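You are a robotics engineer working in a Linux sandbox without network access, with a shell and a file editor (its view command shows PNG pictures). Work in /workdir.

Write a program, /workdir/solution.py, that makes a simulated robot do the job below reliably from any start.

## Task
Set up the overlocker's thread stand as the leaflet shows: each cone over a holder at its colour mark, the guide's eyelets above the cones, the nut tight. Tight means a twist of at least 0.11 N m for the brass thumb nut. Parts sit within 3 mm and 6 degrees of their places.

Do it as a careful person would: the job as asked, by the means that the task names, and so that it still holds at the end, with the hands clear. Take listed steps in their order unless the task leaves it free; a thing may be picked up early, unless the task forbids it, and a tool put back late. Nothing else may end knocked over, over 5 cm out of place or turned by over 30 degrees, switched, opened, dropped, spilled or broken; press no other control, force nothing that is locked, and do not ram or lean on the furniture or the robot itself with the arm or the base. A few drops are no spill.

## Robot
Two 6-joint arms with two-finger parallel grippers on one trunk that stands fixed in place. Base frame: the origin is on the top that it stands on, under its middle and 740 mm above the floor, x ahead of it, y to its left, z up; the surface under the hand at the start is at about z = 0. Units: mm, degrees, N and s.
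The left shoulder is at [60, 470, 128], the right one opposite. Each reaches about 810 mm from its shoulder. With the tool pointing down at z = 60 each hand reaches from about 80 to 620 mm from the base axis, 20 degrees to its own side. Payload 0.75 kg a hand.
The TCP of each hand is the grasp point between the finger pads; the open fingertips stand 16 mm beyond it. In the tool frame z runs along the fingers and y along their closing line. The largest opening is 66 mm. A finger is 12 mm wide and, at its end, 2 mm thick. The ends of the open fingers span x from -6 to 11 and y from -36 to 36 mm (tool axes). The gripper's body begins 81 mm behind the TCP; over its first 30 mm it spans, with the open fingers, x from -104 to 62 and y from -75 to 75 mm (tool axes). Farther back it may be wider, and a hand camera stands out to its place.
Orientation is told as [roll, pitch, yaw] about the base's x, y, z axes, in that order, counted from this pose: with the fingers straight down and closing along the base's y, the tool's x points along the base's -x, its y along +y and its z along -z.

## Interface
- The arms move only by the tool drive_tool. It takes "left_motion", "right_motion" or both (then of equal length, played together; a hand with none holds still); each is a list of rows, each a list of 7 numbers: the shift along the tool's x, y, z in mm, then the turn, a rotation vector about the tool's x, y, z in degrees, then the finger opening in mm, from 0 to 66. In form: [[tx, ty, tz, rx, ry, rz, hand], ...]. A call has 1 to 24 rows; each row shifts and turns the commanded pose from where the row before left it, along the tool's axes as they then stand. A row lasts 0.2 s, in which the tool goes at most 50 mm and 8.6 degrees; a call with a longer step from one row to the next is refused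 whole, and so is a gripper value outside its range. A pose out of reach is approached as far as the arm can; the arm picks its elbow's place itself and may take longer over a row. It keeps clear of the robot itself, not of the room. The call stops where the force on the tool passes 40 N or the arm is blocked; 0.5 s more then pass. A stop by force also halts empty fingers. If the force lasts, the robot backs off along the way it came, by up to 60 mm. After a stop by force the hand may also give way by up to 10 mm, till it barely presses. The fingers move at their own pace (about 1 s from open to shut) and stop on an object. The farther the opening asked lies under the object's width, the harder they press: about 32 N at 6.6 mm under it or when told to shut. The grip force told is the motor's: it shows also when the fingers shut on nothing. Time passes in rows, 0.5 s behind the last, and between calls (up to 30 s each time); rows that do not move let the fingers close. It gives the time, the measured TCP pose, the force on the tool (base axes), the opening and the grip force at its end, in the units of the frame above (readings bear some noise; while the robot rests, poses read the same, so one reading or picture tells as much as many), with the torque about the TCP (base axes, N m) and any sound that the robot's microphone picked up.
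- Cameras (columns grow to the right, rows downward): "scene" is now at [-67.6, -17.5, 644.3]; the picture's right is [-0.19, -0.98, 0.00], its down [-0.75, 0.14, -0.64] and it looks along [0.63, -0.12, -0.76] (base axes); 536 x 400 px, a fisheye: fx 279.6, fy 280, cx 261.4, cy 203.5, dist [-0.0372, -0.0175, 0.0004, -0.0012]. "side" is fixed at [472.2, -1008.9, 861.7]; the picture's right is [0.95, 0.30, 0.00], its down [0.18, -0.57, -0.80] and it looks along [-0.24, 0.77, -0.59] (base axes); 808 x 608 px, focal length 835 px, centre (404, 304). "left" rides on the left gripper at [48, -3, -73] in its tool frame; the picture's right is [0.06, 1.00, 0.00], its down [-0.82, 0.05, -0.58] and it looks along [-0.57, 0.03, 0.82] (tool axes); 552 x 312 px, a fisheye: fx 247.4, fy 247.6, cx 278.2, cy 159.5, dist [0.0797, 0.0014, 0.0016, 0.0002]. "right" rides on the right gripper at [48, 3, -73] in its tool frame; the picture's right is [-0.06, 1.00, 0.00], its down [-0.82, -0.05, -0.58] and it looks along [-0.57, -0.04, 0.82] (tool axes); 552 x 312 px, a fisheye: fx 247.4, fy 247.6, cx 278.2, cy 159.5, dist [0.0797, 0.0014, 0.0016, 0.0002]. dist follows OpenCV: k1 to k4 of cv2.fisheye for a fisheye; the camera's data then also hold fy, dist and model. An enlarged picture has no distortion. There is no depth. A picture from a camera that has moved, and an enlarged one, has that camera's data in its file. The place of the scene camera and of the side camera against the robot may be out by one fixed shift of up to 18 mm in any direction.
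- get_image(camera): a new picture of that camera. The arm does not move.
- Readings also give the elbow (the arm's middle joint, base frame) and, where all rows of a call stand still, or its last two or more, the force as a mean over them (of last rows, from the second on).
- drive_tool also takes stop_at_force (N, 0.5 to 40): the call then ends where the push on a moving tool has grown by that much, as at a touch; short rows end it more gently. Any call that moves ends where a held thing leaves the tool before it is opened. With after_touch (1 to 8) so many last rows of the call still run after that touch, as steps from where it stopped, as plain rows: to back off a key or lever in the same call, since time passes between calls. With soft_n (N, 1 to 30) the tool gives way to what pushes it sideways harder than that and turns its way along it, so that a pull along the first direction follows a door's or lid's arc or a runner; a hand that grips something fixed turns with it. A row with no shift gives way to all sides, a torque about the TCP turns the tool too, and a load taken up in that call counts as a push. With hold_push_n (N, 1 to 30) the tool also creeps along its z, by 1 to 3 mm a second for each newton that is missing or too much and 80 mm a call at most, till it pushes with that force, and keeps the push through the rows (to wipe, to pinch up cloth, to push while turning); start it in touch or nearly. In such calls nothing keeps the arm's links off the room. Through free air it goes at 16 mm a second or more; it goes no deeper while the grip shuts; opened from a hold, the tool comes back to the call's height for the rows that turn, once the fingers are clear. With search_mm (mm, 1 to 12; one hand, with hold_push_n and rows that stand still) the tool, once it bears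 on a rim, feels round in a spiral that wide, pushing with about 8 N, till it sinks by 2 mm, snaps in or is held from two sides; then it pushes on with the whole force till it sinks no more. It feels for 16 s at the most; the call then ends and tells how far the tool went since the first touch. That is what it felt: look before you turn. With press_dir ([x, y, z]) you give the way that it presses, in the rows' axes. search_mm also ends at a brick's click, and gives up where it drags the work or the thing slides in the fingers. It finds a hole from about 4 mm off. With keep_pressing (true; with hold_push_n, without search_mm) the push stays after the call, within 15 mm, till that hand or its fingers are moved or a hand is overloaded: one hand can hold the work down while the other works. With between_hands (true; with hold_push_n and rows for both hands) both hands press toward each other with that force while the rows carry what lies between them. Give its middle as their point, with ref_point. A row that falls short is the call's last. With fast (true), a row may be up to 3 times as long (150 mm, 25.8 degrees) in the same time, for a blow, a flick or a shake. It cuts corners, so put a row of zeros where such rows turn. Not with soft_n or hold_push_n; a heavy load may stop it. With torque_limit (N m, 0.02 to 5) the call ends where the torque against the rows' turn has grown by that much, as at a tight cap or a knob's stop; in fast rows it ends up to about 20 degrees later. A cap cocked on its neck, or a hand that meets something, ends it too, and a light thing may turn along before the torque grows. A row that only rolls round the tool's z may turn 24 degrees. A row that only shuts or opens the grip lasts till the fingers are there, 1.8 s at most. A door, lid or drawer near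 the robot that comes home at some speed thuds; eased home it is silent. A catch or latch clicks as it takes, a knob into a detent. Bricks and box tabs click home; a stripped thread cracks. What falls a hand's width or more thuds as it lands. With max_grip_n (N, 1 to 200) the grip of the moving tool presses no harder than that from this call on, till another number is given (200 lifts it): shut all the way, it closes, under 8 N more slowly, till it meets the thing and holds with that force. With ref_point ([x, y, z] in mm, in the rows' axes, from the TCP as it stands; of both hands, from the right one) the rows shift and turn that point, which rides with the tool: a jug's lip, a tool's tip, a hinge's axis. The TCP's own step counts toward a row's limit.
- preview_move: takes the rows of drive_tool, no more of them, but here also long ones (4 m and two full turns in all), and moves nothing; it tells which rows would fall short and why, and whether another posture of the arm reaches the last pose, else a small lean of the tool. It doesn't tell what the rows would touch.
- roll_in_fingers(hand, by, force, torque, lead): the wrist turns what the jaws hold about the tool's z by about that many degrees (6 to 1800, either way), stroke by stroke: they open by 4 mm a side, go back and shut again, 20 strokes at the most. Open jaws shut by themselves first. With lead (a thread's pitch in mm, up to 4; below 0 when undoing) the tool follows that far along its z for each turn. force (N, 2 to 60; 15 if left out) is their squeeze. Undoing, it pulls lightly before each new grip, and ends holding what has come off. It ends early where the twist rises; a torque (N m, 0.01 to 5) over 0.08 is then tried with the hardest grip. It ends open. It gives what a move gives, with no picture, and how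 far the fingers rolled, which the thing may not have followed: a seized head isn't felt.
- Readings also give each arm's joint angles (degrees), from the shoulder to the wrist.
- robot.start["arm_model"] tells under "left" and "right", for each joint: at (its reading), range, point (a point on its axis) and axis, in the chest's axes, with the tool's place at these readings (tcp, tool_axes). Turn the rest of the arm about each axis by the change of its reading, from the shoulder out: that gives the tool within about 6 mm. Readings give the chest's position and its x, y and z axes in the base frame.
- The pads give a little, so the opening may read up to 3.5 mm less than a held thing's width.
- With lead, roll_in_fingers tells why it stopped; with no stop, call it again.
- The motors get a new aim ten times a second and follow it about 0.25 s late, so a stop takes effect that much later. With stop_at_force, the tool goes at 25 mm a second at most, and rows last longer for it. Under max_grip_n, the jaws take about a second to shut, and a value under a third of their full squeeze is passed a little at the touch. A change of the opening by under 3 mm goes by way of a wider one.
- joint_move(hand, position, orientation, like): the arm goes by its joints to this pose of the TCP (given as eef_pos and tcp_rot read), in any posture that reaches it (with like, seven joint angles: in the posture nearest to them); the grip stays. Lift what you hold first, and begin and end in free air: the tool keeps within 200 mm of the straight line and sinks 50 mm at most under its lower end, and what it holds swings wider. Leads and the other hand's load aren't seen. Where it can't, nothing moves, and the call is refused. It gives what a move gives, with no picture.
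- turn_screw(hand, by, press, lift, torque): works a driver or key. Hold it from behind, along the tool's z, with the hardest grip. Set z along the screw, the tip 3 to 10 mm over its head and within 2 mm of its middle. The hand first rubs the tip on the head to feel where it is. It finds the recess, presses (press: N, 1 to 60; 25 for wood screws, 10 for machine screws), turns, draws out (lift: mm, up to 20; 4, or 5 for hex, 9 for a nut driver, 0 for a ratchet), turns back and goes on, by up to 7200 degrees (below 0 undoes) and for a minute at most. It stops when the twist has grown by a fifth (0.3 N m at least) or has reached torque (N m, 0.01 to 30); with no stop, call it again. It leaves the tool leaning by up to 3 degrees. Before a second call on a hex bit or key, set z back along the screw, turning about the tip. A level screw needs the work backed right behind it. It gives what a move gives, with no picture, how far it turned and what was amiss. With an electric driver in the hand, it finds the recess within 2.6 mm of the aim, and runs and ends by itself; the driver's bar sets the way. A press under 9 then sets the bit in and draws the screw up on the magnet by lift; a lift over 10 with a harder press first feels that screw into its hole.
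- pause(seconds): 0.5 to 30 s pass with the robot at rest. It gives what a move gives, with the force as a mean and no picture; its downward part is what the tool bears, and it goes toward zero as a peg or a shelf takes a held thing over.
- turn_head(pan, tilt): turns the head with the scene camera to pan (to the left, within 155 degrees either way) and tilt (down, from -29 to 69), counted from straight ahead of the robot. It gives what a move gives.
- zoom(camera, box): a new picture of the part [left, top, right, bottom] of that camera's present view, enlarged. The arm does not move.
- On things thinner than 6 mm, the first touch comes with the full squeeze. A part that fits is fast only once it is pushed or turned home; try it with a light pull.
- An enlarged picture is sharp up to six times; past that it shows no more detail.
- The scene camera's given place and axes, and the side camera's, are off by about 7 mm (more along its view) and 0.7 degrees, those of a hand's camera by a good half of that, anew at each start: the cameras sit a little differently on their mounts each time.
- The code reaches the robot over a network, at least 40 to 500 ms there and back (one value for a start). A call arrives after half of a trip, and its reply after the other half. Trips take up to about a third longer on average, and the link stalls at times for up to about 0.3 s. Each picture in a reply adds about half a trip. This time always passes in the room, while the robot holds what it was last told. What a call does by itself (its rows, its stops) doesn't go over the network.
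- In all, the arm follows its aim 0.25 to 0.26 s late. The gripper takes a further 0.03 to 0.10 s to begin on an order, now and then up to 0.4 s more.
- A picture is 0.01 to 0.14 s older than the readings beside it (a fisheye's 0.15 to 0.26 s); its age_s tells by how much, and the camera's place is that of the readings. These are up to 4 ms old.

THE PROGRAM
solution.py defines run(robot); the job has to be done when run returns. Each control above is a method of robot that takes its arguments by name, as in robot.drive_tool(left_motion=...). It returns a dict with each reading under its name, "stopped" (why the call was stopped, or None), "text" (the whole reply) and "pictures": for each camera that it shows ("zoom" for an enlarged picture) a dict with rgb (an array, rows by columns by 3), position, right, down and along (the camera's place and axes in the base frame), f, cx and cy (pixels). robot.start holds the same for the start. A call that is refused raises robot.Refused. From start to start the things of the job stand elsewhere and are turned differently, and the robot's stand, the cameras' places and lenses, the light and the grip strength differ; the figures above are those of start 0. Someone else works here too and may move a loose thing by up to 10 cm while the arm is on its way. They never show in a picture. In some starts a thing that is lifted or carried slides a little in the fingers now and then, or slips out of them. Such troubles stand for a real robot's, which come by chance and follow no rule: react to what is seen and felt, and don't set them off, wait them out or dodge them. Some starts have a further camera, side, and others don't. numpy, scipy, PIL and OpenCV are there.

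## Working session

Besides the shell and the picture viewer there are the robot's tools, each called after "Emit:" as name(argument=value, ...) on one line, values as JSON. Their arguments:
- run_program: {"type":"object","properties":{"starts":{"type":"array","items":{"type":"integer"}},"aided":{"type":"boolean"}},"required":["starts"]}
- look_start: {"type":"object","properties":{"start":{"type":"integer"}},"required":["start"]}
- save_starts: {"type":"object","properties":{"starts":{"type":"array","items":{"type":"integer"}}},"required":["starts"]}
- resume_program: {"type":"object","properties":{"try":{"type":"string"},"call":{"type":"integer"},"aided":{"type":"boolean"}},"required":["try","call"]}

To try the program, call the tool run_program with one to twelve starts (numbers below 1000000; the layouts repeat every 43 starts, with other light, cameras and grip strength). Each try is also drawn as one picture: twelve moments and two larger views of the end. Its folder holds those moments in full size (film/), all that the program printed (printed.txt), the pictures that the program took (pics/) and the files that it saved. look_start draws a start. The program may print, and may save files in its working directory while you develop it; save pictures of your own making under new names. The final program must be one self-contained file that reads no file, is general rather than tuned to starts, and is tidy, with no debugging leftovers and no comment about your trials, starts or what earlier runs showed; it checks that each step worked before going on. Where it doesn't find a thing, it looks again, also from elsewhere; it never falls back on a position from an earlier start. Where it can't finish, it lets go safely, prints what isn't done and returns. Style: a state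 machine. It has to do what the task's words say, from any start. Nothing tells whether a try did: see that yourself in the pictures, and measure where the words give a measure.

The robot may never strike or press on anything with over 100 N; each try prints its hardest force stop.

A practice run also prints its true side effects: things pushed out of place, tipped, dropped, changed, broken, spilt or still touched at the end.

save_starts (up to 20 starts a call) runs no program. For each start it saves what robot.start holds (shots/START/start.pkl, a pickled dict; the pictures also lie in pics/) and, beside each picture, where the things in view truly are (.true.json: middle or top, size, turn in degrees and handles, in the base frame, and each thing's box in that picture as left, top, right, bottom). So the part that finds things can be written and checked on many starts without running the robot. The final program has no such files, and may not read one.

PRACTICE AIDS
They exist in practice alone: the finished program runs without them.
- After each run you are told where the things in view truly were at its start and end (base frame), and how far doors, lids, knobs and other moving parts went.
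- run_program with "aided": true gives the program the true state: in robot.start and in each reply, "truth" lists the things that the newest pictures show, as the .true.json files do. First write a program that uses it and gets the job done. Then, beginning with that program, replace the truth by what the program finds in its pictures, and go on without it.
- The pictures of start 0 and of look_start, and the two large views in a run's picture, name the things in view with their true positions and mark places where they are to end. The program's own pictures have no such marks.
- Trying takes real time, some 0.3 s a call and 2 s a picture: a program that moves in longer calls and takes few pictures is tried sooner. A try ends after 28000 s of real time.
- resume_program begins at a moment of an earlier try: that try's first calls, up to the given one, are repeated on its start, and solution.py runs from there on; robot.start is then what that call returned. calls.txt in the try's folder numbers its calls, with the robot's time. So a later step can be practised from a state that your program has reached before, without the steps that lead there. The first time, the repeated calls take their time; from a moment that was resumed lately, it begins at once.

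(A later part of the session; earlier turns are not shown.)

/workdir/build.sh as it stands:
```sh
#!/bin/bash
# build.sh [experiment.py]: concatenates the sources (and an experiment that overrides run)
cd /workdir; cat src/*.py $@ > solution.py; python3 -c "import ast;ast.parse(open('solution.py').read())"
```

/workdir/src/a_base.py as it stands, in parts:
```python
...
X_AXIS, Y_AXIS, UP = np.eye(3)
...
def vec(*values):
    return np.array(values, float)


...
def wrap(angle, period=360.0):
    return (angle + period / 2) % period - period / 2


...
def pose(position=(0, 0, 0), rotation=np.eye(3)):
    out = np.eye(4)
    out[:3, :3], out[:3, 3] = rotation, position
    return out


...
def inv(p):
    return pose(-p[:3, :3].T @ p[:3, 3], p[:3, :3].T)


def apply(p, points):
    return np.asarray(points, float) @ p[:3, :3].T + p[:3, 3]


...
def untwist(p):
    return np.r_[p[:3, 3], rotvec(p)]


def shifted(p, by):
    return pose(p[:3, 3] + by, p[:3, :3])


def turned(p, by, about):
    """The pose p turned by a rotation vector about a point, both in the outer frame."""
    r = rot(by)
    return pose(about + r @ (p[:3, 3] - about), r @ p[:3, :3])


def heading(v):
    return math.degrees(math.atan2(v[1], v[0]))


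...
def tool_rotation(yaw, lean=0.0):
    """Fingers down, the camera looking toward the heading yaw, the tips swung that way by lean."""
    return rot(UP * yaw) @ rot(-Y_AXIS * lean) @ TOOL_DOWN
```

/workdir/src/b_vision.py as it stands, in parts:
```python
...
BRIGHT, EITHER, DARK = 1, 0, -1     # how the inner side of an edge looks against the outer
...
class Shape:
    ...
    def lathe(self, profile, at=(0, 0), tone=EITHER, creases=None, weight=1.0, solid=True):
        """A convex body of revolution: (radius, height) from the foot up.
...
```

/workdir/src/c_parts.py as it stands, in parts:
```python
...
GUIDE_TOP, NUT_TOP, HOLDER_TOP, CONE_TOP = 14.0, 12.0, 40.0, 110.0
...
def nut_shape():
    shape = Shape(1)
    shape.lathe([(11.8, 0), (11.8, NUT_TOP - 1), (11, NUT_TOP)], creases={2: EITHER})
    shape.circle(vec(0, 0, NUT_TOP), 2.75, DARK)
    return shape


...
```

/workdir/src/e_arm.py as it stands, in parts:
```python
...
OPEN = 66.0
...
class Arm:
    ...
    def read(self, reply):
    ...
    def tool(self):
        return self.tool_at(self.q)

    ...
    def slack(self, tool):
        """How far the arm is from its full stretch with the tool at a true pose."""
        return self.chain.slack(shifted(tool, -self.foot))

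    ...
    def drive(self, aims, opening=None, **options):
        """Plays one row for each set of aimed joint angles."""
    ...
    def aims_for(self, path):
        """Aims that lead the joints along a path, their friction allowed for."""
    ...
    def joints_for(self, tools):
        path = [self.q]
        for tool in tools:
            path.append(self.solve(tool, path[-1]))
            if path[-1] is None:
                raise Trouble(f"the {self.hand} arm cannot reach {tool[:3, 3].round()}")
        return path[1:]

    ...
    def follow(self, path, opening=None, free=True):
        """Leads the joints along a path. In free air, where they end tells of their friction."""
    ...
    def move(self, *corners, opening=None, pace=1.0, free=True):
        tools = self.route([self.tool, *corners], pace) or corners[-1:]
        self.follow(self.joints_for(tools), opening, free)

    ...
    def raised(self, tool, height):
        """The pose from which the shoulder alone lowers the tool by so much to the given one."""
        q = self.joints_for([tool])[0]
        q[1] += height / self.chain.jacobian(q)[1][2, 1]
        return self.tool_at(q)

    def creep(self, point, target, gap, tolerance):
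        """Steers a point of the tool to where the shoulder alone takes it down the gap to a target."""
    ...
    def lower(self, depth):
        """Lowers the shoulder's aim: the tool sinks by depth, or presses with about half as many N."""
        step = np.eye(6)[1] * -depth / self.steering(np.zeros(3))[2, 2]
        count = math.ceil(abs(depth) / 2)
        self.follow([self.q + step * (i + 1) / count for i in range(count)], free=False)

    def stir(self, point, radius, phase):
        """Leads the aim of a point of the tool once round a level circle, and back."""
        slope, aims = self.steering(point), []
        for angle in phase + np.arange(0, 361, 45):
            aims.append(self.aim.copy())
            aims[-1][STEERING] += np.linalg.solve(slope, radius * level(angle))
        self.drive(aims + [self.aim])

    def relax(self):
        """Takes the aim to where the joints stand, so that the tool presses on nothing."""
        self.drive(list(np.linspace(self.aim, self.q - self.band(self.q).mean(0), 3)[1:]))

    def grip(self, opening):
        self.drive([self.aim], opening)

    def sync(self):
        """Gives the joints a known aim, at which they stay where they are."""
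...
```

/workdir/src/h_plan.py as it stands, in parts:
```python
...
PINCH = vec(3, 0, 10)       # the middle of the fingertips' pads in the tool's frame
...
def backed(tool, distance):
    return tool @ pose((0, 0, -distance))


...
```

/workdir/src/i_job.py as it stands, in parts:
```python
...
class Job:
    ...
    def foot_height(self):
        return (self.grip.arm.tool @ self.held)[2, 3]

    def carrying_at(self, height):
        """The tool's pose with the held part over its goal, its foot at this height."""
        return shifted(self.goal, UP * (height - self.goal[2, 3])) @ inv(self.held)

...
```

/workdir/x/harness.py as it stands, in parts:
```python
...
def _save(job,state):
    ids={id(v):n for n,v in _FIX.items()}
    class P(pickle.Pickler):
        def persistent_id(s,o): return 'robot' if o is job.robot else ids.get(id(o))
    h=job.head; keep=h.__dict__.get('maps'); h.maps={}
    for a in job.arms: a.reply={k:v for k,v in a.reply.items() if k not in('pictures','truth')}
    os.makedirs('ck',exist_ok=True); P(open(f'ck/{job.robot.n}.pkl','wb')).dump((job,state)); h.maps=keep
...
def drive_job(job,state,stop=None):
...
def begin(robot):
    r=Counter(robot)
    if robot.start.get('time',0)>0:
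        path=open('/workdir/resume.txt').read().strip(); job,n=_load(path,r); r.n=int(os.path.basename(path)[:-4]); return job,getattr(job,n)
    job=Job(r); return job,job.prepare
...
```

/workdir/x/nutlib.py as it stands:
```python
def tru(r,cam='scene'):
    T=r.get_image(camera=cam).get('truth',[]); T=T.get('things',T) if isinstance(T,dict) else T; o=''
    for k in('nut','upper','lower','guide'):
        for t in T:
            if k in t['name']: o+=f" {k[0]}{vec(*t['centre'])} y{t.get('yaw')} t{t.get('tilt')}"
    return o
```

```bash
cd /workdir && cat x/harness.py x/nutlib.py x/nut1.py x/nut2.py lv.py t30.py; cat truth.py
```

```text
# ---- development harness: logs, checkpoints
import pickle,sys,types,time,os,traceback
np.set_printoptions(precision=2,suppress=True,linewidth=190)
_m=types.ModuleType('sol'); sys.modules['sol']=_m
for _n,_c in list(globals().items()):
    if isinstance(_c,type) and _c.__module__==__name__: _c.__module__='sol'; setattr(_m,_n,_c)
_FIX={n:v for n,v in globals().items() if isinstance(v,(Kind,Shape))}; _FIX.update({'c'+k:v for k,v in CONES.items()}); _FIX.update({'s'+n:v.shape for n,v in _FIX.items() if isinstance(v,Kind)})
_FIX.update({'mate'+k.name:v for k,v in MATES.items()})
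_LOG=open('log.txt','w'); _VIEWS=[]; CTX={}
def log(*a): print(*a,file=_LOG,flush=True)
class Counter:
    def __init__(s,r,n=0): s._r,s.n,s.start,s.Refused,s.t=r,n,r.start,r.Refused,0
    def __getattr__(s,k):
        def call(**kw):
            s.n+=1; r=getattr(s._r,k)(**kw); s.t=r.get('time',s.t); s.last=r
            tx=r.get('text','')
            if r.get('stopped') or 'ound' in tx or 'hear' in tx: log('   !!',s.n,k,r.get('stopped'),[l[:200] for l in tx.split('\n') if 'ound' in l or 'hear' in l])
            return r
        return call
def _save(job,state):
    ids={id(v):n for n,v in _FIX.items()}
    class P(pickle.Pickler):
        def persistent_id(s,o): return 'robot' if o is job.robot else ids.get(id(o))
    h=job.head; keep=h.__dict__.get('maps'); h.maps={}
    for a in job.arms: a.reply={k:v for k,v in a.reply.items() if k not in('pictures','truth')}
    os.makedirs('ck',exist_ok=True); P(open(f'ck/{job.robot.n}.pkl','wb')).dump((job,state)); h.maps=keep
def _load(path,robot):
    class U(pickle.Unpickler):
        def persistent_load(s,n): return robot if n=='robot' else _FIX[n]
    return U(open(path,'rb')).load()
def _wrap(cls,name,after,before=None):
    f=getattr(cls,name)
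    def g(s,*a,**k):
        b=before(s,*a,**k) if before else None; r=f(s,*a,**k); after(s,r,b,*a,**k); return r
    g.__name__=name; setattr(cls,name,g)
def _found(s,r,b,shape,guess,*a,**k):
    nm=[n for n,v in _FIX.items() if v is shape][0]
    log(f'   find#{s.arm.robot.n} {nm} {r.support:.2f} n{r.count}',untwist(inv(guess)@r.pose))
    if CTX.get('views'): _VIEWS.append(dict(n=s.arm.robot.n,name=nm,view={**s.view.__dict__,'rgb':s.view.rgb.astype(np.uint8),'tones':None},cam=s.camera,pose=r.pose,guess=guess,mount=s.arm.mount,opening=s.opening,state=CTX['state'],support=r.support))
_wrap(Sight,'find',_found)
_wrap(Sight,'fix_stand',lambda s,r,b,*a:log('   stand',r,untwist(inv(b)@s.camera)),lambda s,*a:s.camera)
_wrap(Sight,'fix_fingers',lambda s,r,b:log('   fingers',r,untwist(inv(s.arm.told_mount)@s.arm.mount)))
def _creep(s,r,b,point,target,gap,tolerance): log(f'   creep {r} calls {s.robot.n-b[0]}',b[1],'->',apply(s.tool,point)-target)
_wrap(Arm,'creep',_creep,lambda s,point,target,**k:(s.robot.n,apply(s.tool,point)-target))
def _pos(s):
    j=CTX['job']; return (untwist(inv(pose([*j.goal[:2,3],0],j.goal[:3,:3]))@s.tool@j.held) if j.held is not None else s.tool[:3,3].round(1))
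_wrap(Arm,'lower',lambda s,r,b,d:log(f'   lower {d:.1f}',_pos(s),'F',s.force,'g',s.opening))
_wrap(Arm,'stir',lambda s,r,b,p,rad,ph:log(f'   stir {rad}',_pos(s),'F',s.force))
_wrap(Arm,'move',lambda s,r,b,*c,**k:log(f'   move#{s.robot.n} {s.hand[0]} {len(c)}',c[-1][:3,3].round(),'err',(s.tool-c[-1])[:3,3].round(1),f'slack {s.slack(s.tool):.0f} g {s.opening}'))
_wrap(Head,'misses',lambda s,r,b,k,w,c:r and log('   head misses',k.name,w[:2,3]))
_wrap(Head,'find',lambda s,r,b,k,n,*a:n and log('   head finds',k.name,[(*w[:2,3].round().tolist(),round(yaw_of(w))) for w in r]))
def drive_job(job,state,stop=None):
    CTX['job']=job; t0=time.time()
    while state:
        n=state.__name__; CTX['state']=n
        if n in('fetch','thread','tighten','recover','align','survey','finish'): _save(job,n)
        g=job.grip
        log(f'#{job.robot.n} t{job.robot.t:.0f} r{time.time()-t0:.0f} {n}',*((job.part.kind.name,g.arm.hand,'lean',g.lean,'turn',round(g.turn),'from',job.part.pose[:3,3].round(),'to',job.goal[:3,3].round(),'' if job.seat else 'RELAY') if n=='fetch' else ()))
        if n==stop: break
        try: state=state()
        except (Trouble,job.robot.Refused) as t:
            print(f'#{job.robot.n} {n}: {t}'[:200]); log('TROUBLE',t); job.troubles.append(t); state=job.recover
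    print('end',f't{job.robot.t:.0f} calls {job.robot.n} seated',sum(p.seat is not None for p in job.parts),'troubles',len(job.troubles))
    if _VIEWS: pickle.dump(_VIEWS,open('views.pkl','wb'))
def begin(robot):
    r=Counter(robot)
    if robot.start.get('time',0)>0:
        path=open('/workdir/resume.txt').read().strip(); job,n=_load(path,r); r.n=int(os.path.basename(path)[:-4]); return job,getattr(job,n)
    job=Job(r); return job,job.prepare
def run(robot):
    CTX['views']=True
    drive_job(*begin(robot))
def tru(r,cam='scene'):
    T=r.get_image(camera=cam).get('truth',[]); T=T.get('things',T) if isinstance(T,dict) else T; o=''
    for k in('nut','upper','lower','guide'):
        for t in T:
            if k in t['name']: o+=f" {k[0]}{vec(*t['centre'])} y{t.get('yaw')} t{t.get('tilt')}"
    return o
def run(robot):
    CTX['views']=True
    job,state=begin(robot); a=job.grip.arm; a.learnt_lag*=0
    drive_job(job,job.carry,'thread'); r=job.robot
    foot=job.held[:3,3]; tool=job.carrying_at(205)
    a.move(a.raised(tool,7),pace=.15); a.creep(foot,apply(tool,foot),gap=2.5,tolerance=.5); a.lower(job.foot_height()-205+6)
    def rep(t): print(t,(a.tool@job.held)[:3,3]-job.goal[:3,3],'T',a.torque,'e',a.q-a.aim,a.opening,a.reply['stopped'] or '')
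    rep('down'); job.z=job.foot_height(); _save(job,'thread'); print('ck',r.n)
    r.zoom(camera='left',box=[178,60,378,260])
    c=(a.tool@job.held)[:3,3]; base=a.tool
    b=wrap(heading(c-a.chain.shoulder)-heading(-base[:3,0])); print('bearing off',b)
    def at(ang,dz): return shifted(turned(base,UP*(b+ang),c),UP*dz)
    def arc(a0,a1,dz,free): a.follow(a.joints_for([at(x,dz) for x in np.linspace(a0,a1,int(abs(a1-a0)/7.5)+2)[1:]]),free=free)
    arc(-b,-35,-3,False); rep('first')
    for k in range(6):
        a.relax(); a.grip(32); arc(-35,35,0,True); rep('back'); a.grip(0); rep('grip'); arc(35,-35,-1,False); rep('turned')
    a.relax(); a.grip(32); arc(-35,0,0,True); r.zoom(camera='left',box=[178,60,378,260])
def run(robot):
    job,state=begin(robot); a=job.grip.arm; r=job.robot
    def rep(t): print(t,(a.tool@job.held)[:3,3]-job.goal[:3,3],a.opening,a.reply['stopped'] or '',tru(r,'left'))
    rep('down'); print(r.last.get('truth'))
    c=(a.tool@job.held)[:3,3]; base=a.tool
    def at(ang,dz): return shifted(turned(base,UP*ang,c),UP*dz)
    def arc(a0,a1,dz,free): a.follow(a.joints_for([at(x,dz) for x in np.linspace(a0,a1,int(abs(a1-a0)/7.5)+2)[1:]]),free=free)
    a.lower(6); rep('press')
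    for k in range(5): arc(-10*k,-10*k-10,-1,False); rep('turn')
    a.relax(); rep('relax'); a.grip(26); rep('open'); a.read(r.pause(seconds=1)); rep('wait')
from dev import *
def shape_of(n): 
    if n.startswith('mate'): return MATES[GUIDE if 'guide' in n else NUT]
    return CONES[n[2:]].shape if n.startswith('sc') else globals()[n[1:]].shape if n[0]=='s' else globals()[n]
def views(run): return pickle.load(open(f'/workdir/runs/{run}/views.pkl','rb'))
def vw(d):
    v=mkview(d['view']); v.rgb=v.rgb.astype(np.float32); v.tones=cv2.GaussianBlur(v.rgb,(0,0),.7)+24; return v
if __name__=='__main__':
    V={d['n']:d for d in views(sys.argv[1])}; ims=[]
    for a in sys.argv[2:]:
        d=V[int(a.rstrip('r'))]; v=vw(d); v.rgb=gam(v.rgb,.75).astype(np.float32)
        im=draw(v,[] if a[-1]=='r' else [(shape_of(d['name']),inv(d['cam'])@d['pose'])],[(finger_solids(d['opening']),inv(d['mount']))]); ims.append(cv2.resize(im,(500,500),interpolation=cv2.INTER_AREA))
    while len(ims)%3: ims.append(0*ims[0])
    cv2.imwrite('/workdir/v/lv.png',np.vstack([np.hstack(ims[i:i+3]) for i in range(0,len(ims),3)])); print(im.shape)
# offline planner test on true layouts
from truth import *
import time
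class R: pass
def layout(i):
    r=R(); r.start=pickle.load(open(f'shots/{i}/start.pkl','rb')); arms=[Arm(r,h) for h in('left','right')]
    th=things(i); W=upright(*socket(i)); parts=[]
    fixed=[(robot_shape(arms),np.eye(4)),(PLATE.shape,W),(EMPTY_RACK,W@pose((85,300,0)))]
    for t in th:
        c=vec(*t['centre']); n=t['name']
        yaw=wrap(t.get('yaw',0)-90,180)
        if 'holder' in n: parts.append([HOLDER,upright(c[0],c[1])])
        elif 'cone' in n: parts.append([CONES[n.split()[0]],upright(c[0],c[1])])
        elif 'lower' in n: parts.append([LOWER,upright(c[0],c[1],4)])
        elif 'upper' in n: parts.append([UPPER,upright(c[0],c[1],4)])
        elif 'nut' in n: parts.append([NUT,upright(c[0],c[1])])
        elif 'guide' in n: parts.append([GUIDE,upright(c[0],c[1],0,yaw+180*(i==28))@pose((29.5,0,0))])
        elif 'leaf' in n: fixed.append((LEAFLET.shape,upright(c[0],c[1],0,yaw)@pose((-96,0,0))))
    return arms,W,fixed,parts

def show(t): return f"{t.grip.arm.hand[0]}{t.grip.lean}:{t.score:.2f}" if t.grip else '-'
if __name__=='__main__':
  for i in map(int,sys.argv[1:]):
    arms,W,fixed,parts=layout(i); t0=time.time(); out=[]
    seats=[(HOLDER,y) for y in PIN_YS[::-1]]+[(CONES[c],y) for c,y in zip(THREADS,PIN_YS)]+[(k,None) for k in(LOWER,UPPER,GUIDE,NUT)]
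    for k,y in seats:
        S=W@pose((0,0,k.seat) if y is None else (PIN_X,y,k.seat)); c=[p for p in parts if p[0] is k and len(p)==2]
        if not c: out.append('missing'); continue
        room=lambda p:Room(fixed+[(q[0].shape,q[1]) for q in parts if q is not p])
        t,p=max(((plan_transfer(arms,k,p[1],S,room(p)),p) for p in c),key=lambda a:a[0].score); o=show(t)
        if t.score<.5:
            p=min(c,key=lambda p:norm((p[1]-S)[:2,3])); r=plan_relay(arms,k,p[1],S,room(p),room(p)); o+='>'+show(r)+(str(r.goal[:2,3]) if r.grip else '')
        p[1]=S; p.append(1); out.append(o)
    print(i,W[:2,3],' '.join(out[:4]),'|',' '.join(out[4:8]),'|',' '.join(out[8:]),f'{time.time()-t0:.0f}s',flush=True)
from dev import *
def things(i):
    th={}
    for f in glob.glob(f'/workdir/shots/{i}/pics/*.true.json'):
        for t in json.load(open(f))['things']: th[(t['name'],tuple(t['centre']))]=t
    return list(th.values())
def socket(i):
    m=[t for t in things(i) if 'lower' in t['name']]
    return vec(m[0]['centre'][0]-85,m[0]['centre'][1]-335)
```

```bash
cd /workdir && python3 - <<'E'
import re
p='src/c_parts.py'; s=open(p).read()
s=s.replace("shape.lathe([(11.8, 0), (11.8, NUT_TOP - 1), (11, NUT_TOP)], creases={2: EITHER})","shape.lathe([(11, 0), (11.4, 0.4), (11.4, NUT_TOP - 0.4), (11, NUT_TOP)], creases={3: EITHER})")
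open(p,'w').write(s)
E
cat t32.py; cat dev.py; tail -40 runs/017_start1/log.txt; cat runs/017_start1/printed.txt | head -40; ls runs/016_start1/ck | sort -n | tail -8; python3 t30.py 0 1 2 3 4 5 6 7
```

```text
from lv import *
D=[d for r in('016_start1','017_start1') for d in views(r) if d['name']=='sNUT']
def mk(rt,rb,rs,rh):
    s=Shape(.7); s.lathe([(rb,0),(rs,rs-rb+.01),(rs,12-(rs-rt)-.01),(rt,12)],creases={3:EITHER}); s.circle(vec(0,0,12),rh,DARK); return s
from scipy.optimize import minimize
def ev(p,show=False):
    c=0
    for d in D:
        v=vw(d); b=inv(d['cam']); cov=[(finger_solids(d['opening']),inv(d['mount']))]
        f=fit(mk(*p),[v],b@d['guess'],(8,8,8,8,8,1),cov,(8,5,4,3,3),start=b@d['pose']); c+=f.spread-2*f.support
        if show: print(d['n'],round(f.support,2),f.count,round(f.spread,2),untwist(inv(d['guess'])@d['cam']@f.pose))
    return c
for p in [(11,11.79,11.8,2.75),(11,11,11.6,2.75),(11,11.3,11.6,2.75),(10.8,10.8,11.5,2.7),(10.5,10.5,11.3,2.6),(11,11,11.3,2.75)]: print(p,round(ev(p,True),2))
d=D[1]; v=vw(d); cv2.imwrite('v/lv.png',cv2.resize(gam(v.rgb,.6)[130:470,120:440,::-1],None,fx=2.5,fy=2.5,interpolation=cv2.INTER_CUBIC))
import glob,pickle,json,sys
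for _f in sorted(glob.glob('/workdir/src/*.py')):
    exec(compile(open(_f).read(),_f,'exec'))
from mont import mont
np.set_printoptions(precision=2,suppress=True,linewidth=170)
def draw(view,items,covers=(),scale=1):
    im=cv2.resize(view.rgb[...,::-1].astype(np.uint8),None,fx=scale,fy=scale,interpolation=cv2.INTER_CUBIC)
    for k,(sh,w) in enumerate(items):
        rows,_=visible_edges(sh,w,covers,1.5)
        if not len(rows): continue
        px=view.project(apply(w,rows[:,:3]))
        for p in px[view.contains(px,0)]:
            p=(p+.5)*scale-.5
            cv2.circle(im,(int(p[0]*16),int(p[1]*16)),10,[(0,255,0),(255,0,255),(255,255,0)][k%3],-1,cv2.LINE_AA,4)
    return im
def loadpic(path):
    p=json.load(open(path+'.json')); p['rgb']=cv2.imread(path+'.png')[...,::-1]; return p
def mkview(d):
    v=View.__new__(View); v.__dict__.update(d); return v
def gam(im,g=.7): return np.clip(255*(np.asarray(im)/255.)**g,0,255).astype(np.uint8)
#500 t0 r0 carry
   move#501 l 3 [351.   1. 238.] err [-0.2 -4.  -1.2] slack 26 g 21.9
#501 t913 r4 align
   find#503 sNUT 0.85 n83 [-0.73 -2.34 -1.29 -1.65  1.37 -0.  ]
   stand False [0. 0. 0. 0. 0. 0.]
   find#507 matenut 0.90 n275 [ 0.5   0.63 -0.77  0.23  0.28 -0.17]
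#507 t920 r15 insert
#507 t920 r15 thread
   move#508 l 1 [349.   3. 232.] err [ 1.6 -1.5 -0.6] slack 29 g 21.9
   creep True calls 8 [ 1.12 -0.65  6.57] -> [-0.22  0.63  3.25]
   lower 9.3 [  0.14  -0.79 202.9    0.8   -0.38   0.21] F [-12.7  17.8  -3.4] g 21.9
   !! 521 drive_tool None ['heard: thud']
end t920 calls 507 seated 11 troubles 0
down [ 0.69 -0.41 12.9 ] T [-0.22 -0.14  0.05] e [ 0.29  0.23 -0.74 -0.06  0.3   0.35] 21.9 
ck 517
bearing off -1.4370928835210748
first [ 1.82 -3.28 10.94] T [-0.12 -0.25  0.15] e [ 0.45  0.78  0.15 -0.35 -0.14  0.71] 21.9 
back [ 2.34 -3.51 14.65] T [-0.41 -0.07 -0.11] e [ 0.05  1.3  -0.9   0.01  0.58 -0.1 ] 31.8 
grip [ 2.24 -3.61 14.65] T [0.18 0.01 0.03] e [ 0.06  1.31 -0.93  0.01  0.59 -0.08] 0.0 
turned [ 1.64 -2.01 14.54] T [-0.23 -0.3   0.14] e [ 0.29  0.82 -0.01 -0.11  0.26  0.71] 0.0 
back [ 1.47 -3.08 15.09] T [-0.38 -0.09 -0.13] e [ 0.15  0.96 -0.16 -0.1   0.21  0.25] 32.1 
grip [ 1.35 -3.31 15.2 ] T [-0.05 -0.12  0.03] e [ 0.14  0.93 -0.14 -0.01  0.16  0.25] 0.0 
turned [ 0.7  -2.29 14.34] T [ 0.   -0.05  0.04] e [ 0.48  0.7   0.21 -0.37 -0.04  0.83] 0.0 
back [ 2.34 -2.21 14.84] T [-0.38 -0.08 -0.16] e [ 0.05  1.26 -0.69 -0.08  0.51  0.13] 32.1 
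grip [ 2.24 -2.31 14.74] T [ 0.12 -0.03  0.03] e [ 0.06  1.27 -0.68 -0.08  0.5   0.15] 0.0 
turned [-0.29 -1.77 15.4 ] T [-0.27 -0.31  0.13] e [ 0.49  0.98 -0.39 -0.26  0.53  0.81] 0.0 
back [ 1.15 -1.51 16.71] T [-0.39 -0.1  -0.1 ] e [ 0.09  0.77 -0.02 -0.06  0.09  0.27] 32.1 
grip [ 1.33 -1.81 16.44] T [0.19 0.04 0.02] e [ 0.11  1.32 -0.98 -0.12  0.78  0.21] 0.0 
turned [ 1.12 -1.58 13.11] T [-0.3  -0.27  0.15] e [ 0.31  0.83  0.1  -0.14 -0.1   0.74] 0.0 
back [ 0.65 -1.73 13.6 ] T [-0.39 -0.1  -0.13] e [ 0.12  0.97 -0.1   0.04  0.11  0.21] 32.1 
grip [ 0.98 -2.36 14.53] T [-0.24 -0.25  0.02] e [ 0.12  1.15 -0.59  0.04  0.29  0.27] 0.0 
turned [ 0.87 -1.33 12.93] T [-0.25 -0.28  0.14] e [ 0.5   1.18 -0.62 -0.62  0.42  0.85] 0.0 
back [ 2.05 -1.68 13.98] T [-0.38 -0.1  -0.1 ] e [-0.03  1.44 -1.06  0.15  0.56  0.03] 32.1 
grip [ 1.64 -1.76 13.61] T [-0.37 -0.1  -0.11] e [ 0.07  1.88 -1.82 -0.    1.21  0.06] 0.0 
turned [ 0.89 -0.77 13.4 ] T [-0.22 -0.32  0.12] e [ 0.25  0.88  0.07 -0.05 -0.01  0.67] 0.0 
405.pkl
409.pkl
420.pkl
461.pkl
486.pkl
489.pkl
500.pkl
504.pkl
0 [355.   0.] r20:0.89 l10:0.91 l0:1.00 l0:1.00 | r30:0.85 r10:0.95 r0:1.00 r0:1.00 | l10:0.85 l20:0.83 r20:0.79 ->- 18s
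1 [355.   0.] l30:0.83 l10:0.91 l0:1.00 l0:1.00 | r30:0.85 r10:0.95 r0:1.00 r0:1.00 | l10:0.85 l20:0.83 r20:0.74 l16:0.55 1s
2 [ 355. -100.] r30:0.85 r30:0.78 l10:0.94 l0:1.00 | r10:0.95 r0:1.00 r0:1.00 r0:1.00 | l40:0.25>l0:0.91[170. -25.] l40:0.74 r0:0.74 l21:0.25>l4:0.90[170. -50.] 2s
3 [205. -50.] r30:0.85 l10:0.93 l0:1.00 l10:0.95 | r10:0.95 r0:1.00 r0:1.00 r0:1.00 | l10:0.85 l10:0.90 r0:0.96 l12:0.40>l0:0.92[295.   0.] 1s
4 [ 355. -100.] r0:1.00 r30:0.78 l10:0.94 l0:1.00 | r10:0.95 r0:1.00 r0:1.00 r0:1.00 | l40:0.25>l0:0.91[170. -25.] l40:0.74 r0:0.95 l21:0.25>l0:0.96[170. -50.] 1s
5 [355.  50.] l10:0.92 l0:0.96 l0:1.00 l0:1.00 | r40:0.77 r30:0.85 r10:0.95 r0:1.00 | l0:0.93 l10:0.88 l30:0.72 l8:0.73 0s
6 [255. -50.] l30:0.82 l10:0.93 l0:1.00 l0:1.00 | r10:0.95 r0:1.00 r0:0.94 r0:1.00 | l20:0.81 l20:0.84 r0:0.95 l16:0.57 0s
7 [355.  50.] l10:0.92 l0:0.96 l0:1.00 l0:1.00 | r40:0.77 r30:0.85 r10:0.95 r0:1.00 | l0:0.93 l10:0.88 l20:0.76 l8:0.80 0s
```

```bash
cd /workdir && cat > x/nut3.py <<'E'
def run(robot):
    CTX['views']=True
    job,state=begin(robot); a=job.grip.arm; a.learnt_lag*=0
    drive_job(job,job.carry,'thread'); r=job.robot
    def rep(t): print(t,(a.tool@job.held)[:3,3]-vec(*job.goal[:2,3],0),a.opening,a.reply['stopped'] or '',tru(r,'left'))
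    rep('hover'); print(r.last.get('truth'))
    foot=job.held[:3,3]; tool=job.carrying_at(205)
    a.move(a.raised(tool,7),pace=.15); a.creep(foot,apply(tool,foot),gap=2.5,tolerance=.5); rep('crept')
    a.lower(job.foot_height()-205+8); rep('down')
    a.stir(foot,2.5,0); rep('stir')
    _save(job,'thread'); print('ck',r.n)
    c=(a.tool@job.held)[:3,3]; base=a.tool
    def at(ang,dz): return shifted(turned(base,UP*ang,c),UP*dz)
    def arc(a0,a1,dz,free): a.follow(a.joints_for([at(x,dz) for x in np.linspace(a0,a1,int(abs(a1-a0)/7.5)+2)[1:]]),free=free)
    for k in range(4): arc(-10*k,-10*k-10,-4,False); rep('turn')
    a.relax(); rep('relax'); a.grip(27); rep('open'); a.read(r.pause(seconds=1)); rep('wait')
E
echo /workdir/runs/016_start1/ck/500.pkl > resume.txt; ./build.sh x/harness.py x/nutlib.py x/nut3.py
```

```text
(no output)
```

Emit:
resume_program(try="016_start1", call=500, aided=true)

```text
start 1: the program ran to its end; ended at 960 s after 40 calls; force stops 0; side effects: none; picture: runs/019_start1/film.png
truly, at the start (base frame, mm): white cone holder middle [99.0, 261.0, 20.0], turned 93.0 degrees; white cone holder middle [198.0, 223.0, 20.0], turned -167.0 degrees; white cone holder middle [320.0, 272.0, 20.0], turned -85.0 degrees; white cone holder middle [240.0, 372.0, 20.0], turned -118.0 degrees; yellow thread cone middle [454.0, -283.0, 55.0], turned 62.0 degrees; teal thread cone middle [167.0, -191.0, 55.0], turned 147.0 degrees; black thread cone middle [369.0, -370.0, 55.0], turned -81.0 degrees; red thread cone middle [264.0, -243.0, 55.0], turned -79.0 degrees; silver lower mast middle [440.0, 335.0, 59.0], turned -90.0 degrees; black upper mast middle [440.0, 265.0, 53.0], turned -90.0 degrees; grey thread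 guide middle [452.0, -13.0, 7.0], turned -95.0 degrees; brass thumb nut middle [432.0, 188.0, 6.0], turned 20.0 degrees
truly, at the end (base frame, mm): yellow thread cone middle [296.0, 118.0, 71.0], turned 104.0 degrees; teal thread cone middle [293.0, 39.0, 71.0], turned 144.0 degrees; black thread cone middle [295.0, -40.0, 71.0], turned -37.0 degrees; red thread cone middle [294.0, -118.0, 71.0], turned -73.0 degrees; silver lower mast middle [355.0, 0.0, 71.0], turned -90.0 degrees; black upper mast middle [355.0, 0.0, 155.0], turned -94.0 degrees; grey thread guide middle [326.0, 2.0, 183.0], turned -94.0 degrees; brass thumb nut middle [355.0, 0.0, 201.0], turned 12.0 degrees; leaflet middle [651.0, 73.0, 133.0], turned -86.0 degrees
t_top_z': [16.0, 126.0]}, {'name': 'black thread cone', 'centre': [295.0, -40.0, 71.0], 'size': [58.0, 55.0, 110.0], 'yaw': -37.0, 'tilt': 0, 'foot_top_z': [16.0, 126.0]}, {'name': 'red thread cone', 'centre': [294.0, -118.0, 71.0], 'size': [58.0, 55.0, 110.0], 'yaw': -73.0, 'tilt': 0, 'foot_top_z': [16.0, 126.0]}, {'name': 'silver lower mast', 'centre': [355.0, 0.0, 71.0], 'size': [18.0, 12.0, 110.0], 'yaw': -90.0, 'tilt': 0, 'foot_top_z': [16.0, 126.0]}, {'name': 'black upper mast', 'centre': [355.0, 0.0, 155.0], 'size': [18.0, 12.0, 99.0], 'yaw': -90.0, 'tilt': 0, 'foot_top_z': [106.0, 205.0]}, {'name': 'grey thread guide', 'centre': [326.0, 1.0, 183.0], 'size': [260.0, 75.0, 14.0], 'yaw': -90.0, 'tilt': 0, 'foot_top_z': [176.0, 190.0]}, {'name': 'brass thumb nut', 'centre': [354.0, -4.0, 227.0], 'size': [24.0, 23.0, 12.0], 'yaw': 49.0, 'tilt': 0, 'foot_top_z': [220.0, 233.0]}, {'name': 'leaflet', 'centre': [651.0, 73.0, 133.0], 'size': [420.0, 193.0, 265.0], 'yaw': -86.0, 'tilt': 0, 'foot_top_z': [0.0, 265.0]}]
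crept [ -0.52   0.06 208.91] 21.9   n[355.   0. 216.] y50.0 t1 u[355.   0. 155.] y-90.0 t0 l[355.   0.  71.] y-90.0 t0 g[326.   1. 183.] y-90.0 t0
down [  0.29  -2.49 196.04] 21.9   n[356.  -2. 201.] y50.0 t2 u[355.  -1. 156.] y-90.0 t2 l[355.   0.  71.] y-90.0 t0 g[327.  -2. 184.] y-90.0 t2
stir [  1.37  -4.51 194.28] 21.9   n[357.  -4. 201.] y50.0 t1 u[356.  -3. 155.] y-90.0 t1 l[356.  -1.  71.] y-90.0 t1 g[327.  -4. 183.] y-90.0 t1
ck 526
turn [  2.11  -7.38 194.68] 21.9   n[357.  -7. 201.] y40.0 t2 u[357.  -5. 156.] y-95.0 t2 l[356.  -2.  71.] y-91.0 t3 g[328.  -4. 184.] y-95.0 t2
turn [  1.76  -7.49 194.56] 21.9   n[357.  -7. 201.] y30.0 t2 u[357.  -5. 156.] y-95.0 t2 l[356.  -2.  71.] y-91.0 t2 g[328.  -4. 184.] y-96.0 t2
turn [  0.58  -8.18 194.66] 21.9   n[356.  -8. 201.] y21.0 t2 u[356.  -6. 156.] y-95.0 t2 l[356.  -2.  71.] y-91.0 t2 g[327.  -4. 183.] y-96.0 t2
turn [  0.49  -9.25 194.37] 21.9   n[356.  -8. 201.] y10.0 t3 u[356.  -6. 156.] y-95.0 t3 l[356.  -2.  71.] y-91.0 t3 g[327.  -5. 183.] y-95.0 t3
relax [  0.52  -9.73 194.28] 21.9   n[356.  -9. 201.] y11.0 t3 u[356.  -7. 156.] y-94.0 t3 l[356.  -2.  71.] y-90.0 t3 g[327.  -6. 183.] y-95.0 t3
open [  0.75 -10.16 194.21] 27.0   n[355.   0. 201.] y12.0 t0 u[355.   0. 155.] y-94.0 t0 l[355.   0.  71.] y-90.0 t0 g[326.   2. 183.] y-94.0 t0
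wait [  0.55 -10.06 193.81] 27.0   n[355.   0. 201.] y12.0 t0 u[355.   0. 155.] y-94.0 t0 l[355.   0.  71.] y-90.0 t0 g[326.   2. 183.] y-94.0 t0
```

```bash
cd /workdir && cat > x/nutlib.py <<'E'
def tru(r,cam='scene',keys=('nut','upper','guide')):
    T=r.get_image(camera=cam).get('truth',[]); T=T.get('things',T) if isinstance(T,dict) else T; o=''
    for k in keys:
        for t in T:
            if k in t['name']: o+=f" {k[0]}{[int(c) for c in t['centre']]} y{t.get('yaw'):.0f} t{t.get('tilt')}".replace(', ',' ')
    return o
E
cat > x/nut4.py <<'E'
def run(robot):
    job,state=begin(robot); a=job.grip.arm; r=job.robot; CTX['job']=job
    pad=vec(0,0,10); c=vec(*job.goal[:2,3],195+11.); b=heading(c-a.chain.shoulder); lean=22
    def rep(t,T=False): print(t,(apply(a.tool,pad)-c).round(1),round(wrap(heading(-a.tool[:3,0])-b),1),a.opening,'T',a.torque[2],a.reply['stopped'] or '',tru(r,'left') if T else '')
    def at(h,dz=0): return pose(c+UP*dz,tool_rotation(b+h,lean))@pose(-pad)
    def arc(h0,h1,dz=0): return a.joints_for([at(x,dz) for x in np.linspace(h0,h1,int(abs(h1-h0)/7.5)+2)[1:]])
    a.relax(); a.grip(36); a.move(at(0,3),pace=.3); rep('start',1)
    H=45; h=0; print('slack',a.slack(at(H)),a.slack(at(0)))
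    for k in range(32):
        a.follow(arc(h,H),32); e0=(apply(a.tool,pad)-c).round(1); a.grip(0); _save(job,'thread'); n=r.n
        try:
            aims=a.aims_for(arc(H,-H,-.5)); a.drive(aims+aims[-1:],torque_limit=.1)
        except Trouble as t:
            print(a.reply['text'][:300]); rep(f'STOP {n}',1); a.read(r.drive_tool(left_motion=[[0]*6+[32]])); a.sync(); h=wrap(heading(-a.tool[:3,0])-b); rep('open',1); break
        rep(f'{k} #{n} {e0}',k%3==0); a.grip(32); h=-H; c[2]-=.2
E
echo /workdir/runs/019_start1/ck/526.pkl > resume.txt; ./build.sh x/harness.py x/nutlib.py x/nut4.py
```

```text
(no output)
```

Emit:
resume_program(try="019_start1", call=526, aided=true)

```text
start 1: the program ran to its end; ended at 1245 s after 115 calls; force stops 0; side effects: none; picture: runs/020_start1/film.png
truly, at the start (base frame, mm): white cone holder middle [99.0, 261.0, 20.0], turned 93.0 degrees; white cone holder middle [198.0, 223.0, 20.0], turned -167.0 degrees; white cone holder middle [320.0, 272.0, 20.0], turned -85.0 degrees; white cone holder middle [240.0, 372.0, 20.0], turned -118.0 degrees; yellow thread cone middle [454.0, -283.0, 55.0], turned 62.0 degrees; teal thread cone middle [167.0, -191.0, 55.0], turned 147.0 degrees; black thread cone middle [369.0, -370.0, 55.0], turned -81.0 degrees; red thread cone middle [264.0, -243.0, 55.0], turned -79.0 degrees; silver lower mast middle [440.0, 335.0, 59.0], turned -90.0 degrees; black upper mast middle [440.0, 265.0, 53.0], turned -90.0 degrees; grey thread guide middle [452.0, -13.0, 7.0], turned -95.0 degrees; brass thumb nut middle [432.0, 188.0, 6.0], turned 20.0 degrees
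truly, at the end (base frame, mm): white cone holder middle [294.0, 39.0, 36.0], turned -150.0 degrees; yellow thread cone middle [296.0, 118.0, 71.0], turned 104.0 degrees; teal thread cone middle [293.0, 39.0, 71.0], turned 144.0 degrees; black thread cone middle [295.0, -40.0, 71.0], turned -37.0 degrees; red thread cone middle [294.0, -118.0, 71.0], turned -73.0 degrees; silver lower mast middle [355.0, 0.0, 71.0], turned -93.0 degrees; black upper mast middle [355.0, 0.0, 155.0], turned -97.0 degrees; grey thread guide middle [326.0, 6.0, 183.0], turned -102.0 degrees; brass thumb nut middle [355.0, 0.0, 196.0], turned 41.0 degrees; leaflet middle [651.0, 73.0, 133.0], turned -86.0 degrees
 y-98 t1
1 #537 [ 1.2 -1.5  1.3] [-1.9 -1.9  1.7] -44.6 22.8 T 0.22  
2 #541 [ 0.7 -1.4  1.5] [-1.1 -2.   1.6] -44.9 21.9 T 0.21  
3 #545 [ 0.4 -1.1  0.9] [-1.3 -0.8  0.9] -44.6 22.8 T 0.18   n[355 1 200] y58 t1 u[355 1 155] y-98 t1 g[326 5 183] y-100 t1
4 #550 [-0.3 -0.1  0.9] [-0.7 -0.8  0.7] -44.7 21.9 T 0.19  
5 #554 [-0.1 -0.4  1. ] [-1.2 -0.9  1. ] -44.8 22.8 T 0.03  
6 #558 [-0.   0.2  0.2] [-0.9 -0.5  0.6] -44.8 21.9 T 0.19   n[355 1 199] y150 t0 u[355 0 155] y-98 t0 g[326 5 183] y-100 t0
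7 #563 [-0.3  0.7 -0.4] [-0.5  0.  -0.2] -44.7 22.8 T 0.19  
8 #567 [-0.4 -0.1  0.4] [-0.9 -0.6  0.1] -44.9 21.9 T 0.19  
9 #571 [-0.4 -0.3  0.4] [-0.6 -1.4  0.2] -44.9 22.8 T 0.2   n[355 -1 199] y-118 t0 u[355 -1 155] y-98 t0 g[326 5 183] y-100 t0
10 #576 [-0.2  0.1 -0.6] [-0.9  0.  -0.7] -44.6 21.9 T 0.15  
11 #580 [0.1 0.6 0.1] [-0.7 -1.  -0.2] -44.9 22.8 T 0.16  
12 #584 [ 0.2 -0.1  0.8] [-1.3 -1.9  1.2] -44.6 22.2 T 0.18   n[354 -1 198] y-28 t0 u[355 -1 155] y-98 t0 g[326 5 183] y-101 t0
13 #589 [-0.2 -0.2 -0.2] [-0.9 -1.1 -0.3] -44.6 22.8 T 0.22  
14 #593 [ 0.6 -0.8 -0.6] [-1.6 -0.6 -0.7] -44.8 22.2 T 0.18  
15 #597 [-0.8 -0.2 -0.9] [-0.9 -1.1 -0.7] -44.8 22.8 T 0.16   n[355 -1 198] y63 t0 u[355 -1 155] y-98 t0 g[326 6 183] y-102 t0
16 #602 [-0.7 -0.5  0.4] [-1.9 -1.   0.1] -44.8 22.2 T 0.07  
17 #606 [-0.  -0.1 -0.4] [-1.4  0.  -0.4] -44.7 22.8 T 0.18  
18 #610 [-0.6 -0.2  0.5] [-1.9 -1.2  0.6] -44.8 22.2 T 0.15   n[354 0 197] y152 t1 u[354 0 155] y-97 t1 g[325 6 183] y-102 t1
19 #615 [-1.1  0.6 -0.2] [-1.1 -0.5 -0.2] -44.8 22.8 T 0.18  
20 #619 [-0.9  0.2 -0.3] [-2.1 -0.9 -0. ] -44.9 22.2 T 0.18  
21 #623 [-0.4 -0.5  0.5] [-1.2 -0.7  0.2] -44.9 22.8 T 0.17   n[354 0 196] y-117 t0 u[355 0 155] y-98 t0 g[326 7 183] y-102 t0
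22 #628 [-0.2  0.6 -0.2] [-1.3 -0.6 -0.2] -44.7 22.2 T 0.22  
23 #632 [-0.8 -0.3 -0.2] [-1.9 -0.7  0. ] -44.9 22.8 T 0.18  
time: 1241.5
left_eef_pos: [356.0, 10.8, 208.4]
left_tcp_rot: [1.0, -20.0, -35.1]
left_ft_force: [-1.1, 2.0, 0.7]
left_torque: [-0.34, -0.04, -0.09]
left_opening: 22.2
left_finger_force: 30.1
left_joint angles: [60.6, 26.3, 0.0, 58.8, -9.6, 77.3, 26.3]
left_elbow: [152.1, 307.9, 370.0]
right_eef_pos
STOP 636 [-1.6 -0.   0.2] 23.5 22.2 T -0.09 stopped in row 4 (left hand): the torque grew by the amount asked; the commanded pose is now the measured one  n[354 0 196] y41 t1 u[355 0 156] y-97 t1 g[325 6 183] y-102 t1
open [-1.6  1.3  0.9] 23.4 32.1 T -0.01   n[355 0 196] y41 t0 u[355 0 155] y-97 t0 g[326 6 183] y-102 t0
```

```bash
cd /workdir && cat > x/nut5.py <<'E'
def run(robot):
    job,state=begin(robot); a=job.grip.arm; r=job.robot; CTX['job']=job
    pad=vec(0,0,10); c=vec(*job.goal[:2,3],195+11.-4.8); b=heading(c-a.chain.shoulder); lean=22
    def rep(t,T=False): print(t,round(wrap(heading(-a.tool[:3,0])-b),1),a.opening,'T',a.torque[2],'e6',round((a.q-a.aim)[5],2),[l for l in a.reply['text'].split('\n') if 'heard' in l] or '',tru(r,'left',('nut','guide')) if T else '')
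    def at(h,dz=0): return pose(c+UP*dz,tool_rotation(b+h,lean))@pose(-pad)
    for h in list(range(42,10,-2))+list(range(10,-46,-4)):
        a.follow(a.joints_for([at(h)]),free=False); rep(h,1)
E
echo /workdir/runs/020_start1/ck/636.pkl > resume.txt; ./build.sh x/harness.py x/nutlib.py x/nut5.py; tail -5 runs/020_start1/calls.txt | cut -c1-150
```

```text
637 1241.5 s drive_tool
638 1241.9 s get_image
639 1243.4 s drive_tool
640 1244.5 s joint_move
641 1244.9 s get_image
```

Emit:
resume_program(try="020_start1", call=636, aided=true)

```text
start 1: the program ran to its end; ended at 1296 s after 60 calls; force stops 0; side effects: ts nut is still touched; picture: runs/021_start1/film.png
truly, at the start (base frame, mm): white cone holder middle [99.0, 261.0, 20.0], turned 93.0 degrees; white cone holder middle [198.0, 223.0, 20.0], turned -167.0 degrees; white cone holder middle [320.0, 272.0, 20.0], turned -85.0 degrees; white cone holder middle [240.0, 372.0, 20.0], turned -118.0 degrees; yellow thread cone middle [454.0, -283.0, 55.0], turned 62.0 degrees; teal thread cone middle [167.0, -191.0, 55.0], turned 147.0 degrees; black thread cone middle [369.0, -370.0, 55.0], turned -81.0 degrees; red thread cone middle [264.0, -243.0, 55.0], turned -79.0 degrees; silver lower mast middle [440.0, 335.0, 59.0], turned -90.0 degrees; black upper mast middle [440.0, 265.0, 53.0], turned -90.0 degrees; grey thread guide middle [452.0, -13.0, 7.0], turned -95.0 degrees; brass thumb nut middle [432.0, 188.0, 6.0], turned 20.0 degrees
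truly, at the end (base frame, mm): yellow thread cone middle [296.0, 118.0, 71.0], turned 104.0 degrees; teal thread cone middle [293.0, 39.0, 71.0], turned 144.0 degrees; black thread cone middle [295.0, -40.0, 71.0], turned -37.0 degrees; red thread cone middle [294.0, -118.0, 71.0], turned -73.0 degrees; silver lower mast middle [355.0, 0.0, 71.0], turned -93.0 degrees; black upper mast middle [355.0, 0.0, 155.0], turned -98.0 degrees; grey thread guide middle [326.0, 7.0, 183.0], turned -104.0 degrees; brass thumb nut middle [355.0, 0.0, 196.0], turned 4.0 degrees; leaflet middle [651.0, 73.0, 133.0], turned -86.0 degrees
42 42.1 22.2 T 0.13 e6 1.06   n[354 0 196] y59 t1 g[325 6 183] y-102 t1
40 40.2 22.2 T 0.21 e6 1.46   n[354 0 196] y57 t0 g[325 6 183] y-103 t0
38 38.6 22.2 T 0.16 e6 1.46   n[354 0 196] y56 t0 g[325 6 183] y-103 t0
36 36.1 22.2 T 0.19 e6 1.27   n[354 0 196] y53 t1 g[325 6 183] y-103 t1
34 34.2 22.2 T 0.17 e6 1.39   n[355 -2 197] y51 t0 g[326 5 184] y-103 t0
32 32.1 22.2 T 0.04 e6 1.03   n[355 -1 197] y49 t0 g[326 6 183] y-104 t0
30 30.3 21.9 T 0.14 e6 1.16   n[355 0 196] y47 t0 g[326 7 183] y-104 t0
28 28.4 21.9 T 0.17 e6 1.47   n[354 0 196] y45 t0 g[326 7 183] y-105 t0
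26 26.4 21.9 T 0.19 e6 1.39   n[355 -2 197] y43 t0 g[327 6 184] y-105 t0
24 24.7 21.9 T 0.18 e6 1.72   n[354 0 196] y41 t0 g[326 7 183] y-105 t0
22 22.5 21.9 T 0.21 e6 1.62   n[354 0 196] y39 t0 g[326 8 183] y-106 t0
20 20.7 21.9 T 0.13 e6 1.93   n[354 0 196] y37 t0 g[326 8 183] y-106 t0
18 18.7 21.9 T 0.14 e6 1.86   n[354 0 196] y35 t1 g[326 8 183] y-106 t1
16 16.6 21.9 T 0.19 e6 1.63   n[354 0 196] y33 t0 g[326 8 183] y-106 t0
14 14.5 21.9 T 0.21 e6 1.51   n[355 0 196] y31 t0 g[326 8 183] y-106 t0
12 12.5 21.9 T 0.2 e6 1.56   n[355 -2 196] y29 t1 g[327 7 183] y-107 t1
10 10.9 21.9 T 0.21 e6 1.99   n[354 0 196] y27 t0 g[326 8 183] y-107 t0
6 6.9 21.9 T 0.2 e6 1.91   n[355 0 196] y23 t0 g[327 9 183] y-107 t0
2 3.0 21.9 T 0.24 e6 2.0   n[355 -1 196] y19 t0 g[327 8 183] y-108 t0
-2 -1.1 21.9 T 0.27 e6 1.82   n[355 -1 196] y15 t0 g[327 8 183] y-108 t0
-6 -4.8 21.9 T 0.34 e6 1.95   n[355 0 196] y12 t0 g[327 9 183] y-109 t0
-10 -8.6 21.9 T 0.36 e6 2.34   n[355 0 196] y8 t0 g[327 9 183] y-109 t0
-14 -12.4 22.2 T 0.41 e6 2.4   n[355 0 196] y4 t0 g[328 10 183] y-110 t0
-18 -16.6 22.2 T 0.44 e6 2.36   n[355 -1 196] y1 t0 g[328 9 183] y-110 t0
-22 -20.9 22.2 T 0.44 e6 1.99   n[355 -1 196] y-1 t0 g[328 9 183] y-110 t0
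-26 -24.9 22.8 T 0.39 e6 1.63   n[355 -1 196] y0 t0 g[327 9 183] y-109 t0
-30 -29.0 22.8 T 0.41 e6 1.83   n[355 -1 196] y0 t0 g[327 9 183] y-109 t0
-34 -33.1 22.8 T 0.31 e6 1.69   n[355 0 196] y0 t0 g[327 9 183] y-108 t0
-38 -37.7 22.5 T 0.24 e6 1.23   n[355 0 196] y2 t0 g[327 8 183] y-106 t0
-42 -42.1 22.2 T 0.16 e6 0.66   n[355 0 196] y4 t0 g[326 7 183] y-104 t0
```

```bash
cd /workdir && cat > x/nut6.py <<'E'
def run(robot):
    job,state=begin(robot); a=job.grip.arm; r=job.robot; CTX['job']=job
    pad=vec(0,0,10); c=vec(*job.goal[:2,3],195+11.-4.8); b=heading(c-a.chain.shoulder); lean=22
    def rep(t,T=False): print(t,round(wrap(heading(-a.tool[:3,0])-b),1),a.opening,'T',a.torque[2],(a.reply['stopped'] or '')[:30],[l for l in a.reply['text'].split('\n') if 'heard' in l] or '',tru(r,'scene',('nut','lower','upper','guide')) if T else '')
    def at(h,dz=0): return pose(c+UP*dz,tool_rotation(b+h,lean))@pose(-pad)
    def arc(h0,h1,dz=0): return a.joints_for([at(x,dz) for x in np.linspace(h0,h1,int(abs(h1-h0)/7.5)+2)[1:]])
    H=45
    for k in range(2):
        try:
            aims=a.aims_for(arc(H,-H,-.5)); a.drive(aims+aims[-1:],torque_limit=.16); a.grip(32)
        except Trouble as t:
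            rep('STOP',0); a.read(r.drive_tool(left_motion=[[0]*6+[32]])); a.sync()
        h=wrap(heading(-a.tool[:3,0])-b); rep('open',1)
        if k==0: a.follow(arc(h,H),32); a.grip(0); rep('grip',1)
    a.move(backed(a.tool,55),opening=OPEN,pace=.5); rep('off',1); _save(job,'thread'); print('ck',r.n)
    G=job.stand@pose((0,0,176))
    tool=G@pose((1,78,9.5),tool_rotation(-90,20))@pose(-PINCH)
    a.move(shifted(tool,UP*55),pace=.5); a.move(tool,pace=.3); rep('at',1)
    for o in(50,40,30,24,0): a.grip(o); a.read(r.pause(seconds=.5)); rep(o,1)
    print(untwist(inv(tool)@a.tool))
    a.relax(); a.grip(40); rep('open',1); a.move(backed(a.tool,55),opening=OPEN,pace=.5); a.read(r.pause(seconds=2)); rep('off',1)
E
echo /workdir/runs/020_start1/ck/636.pkl > resume.txt; ./build.sh x/harness.py x/nutlib.py x/nut6.py
```

```text
(no output)
```

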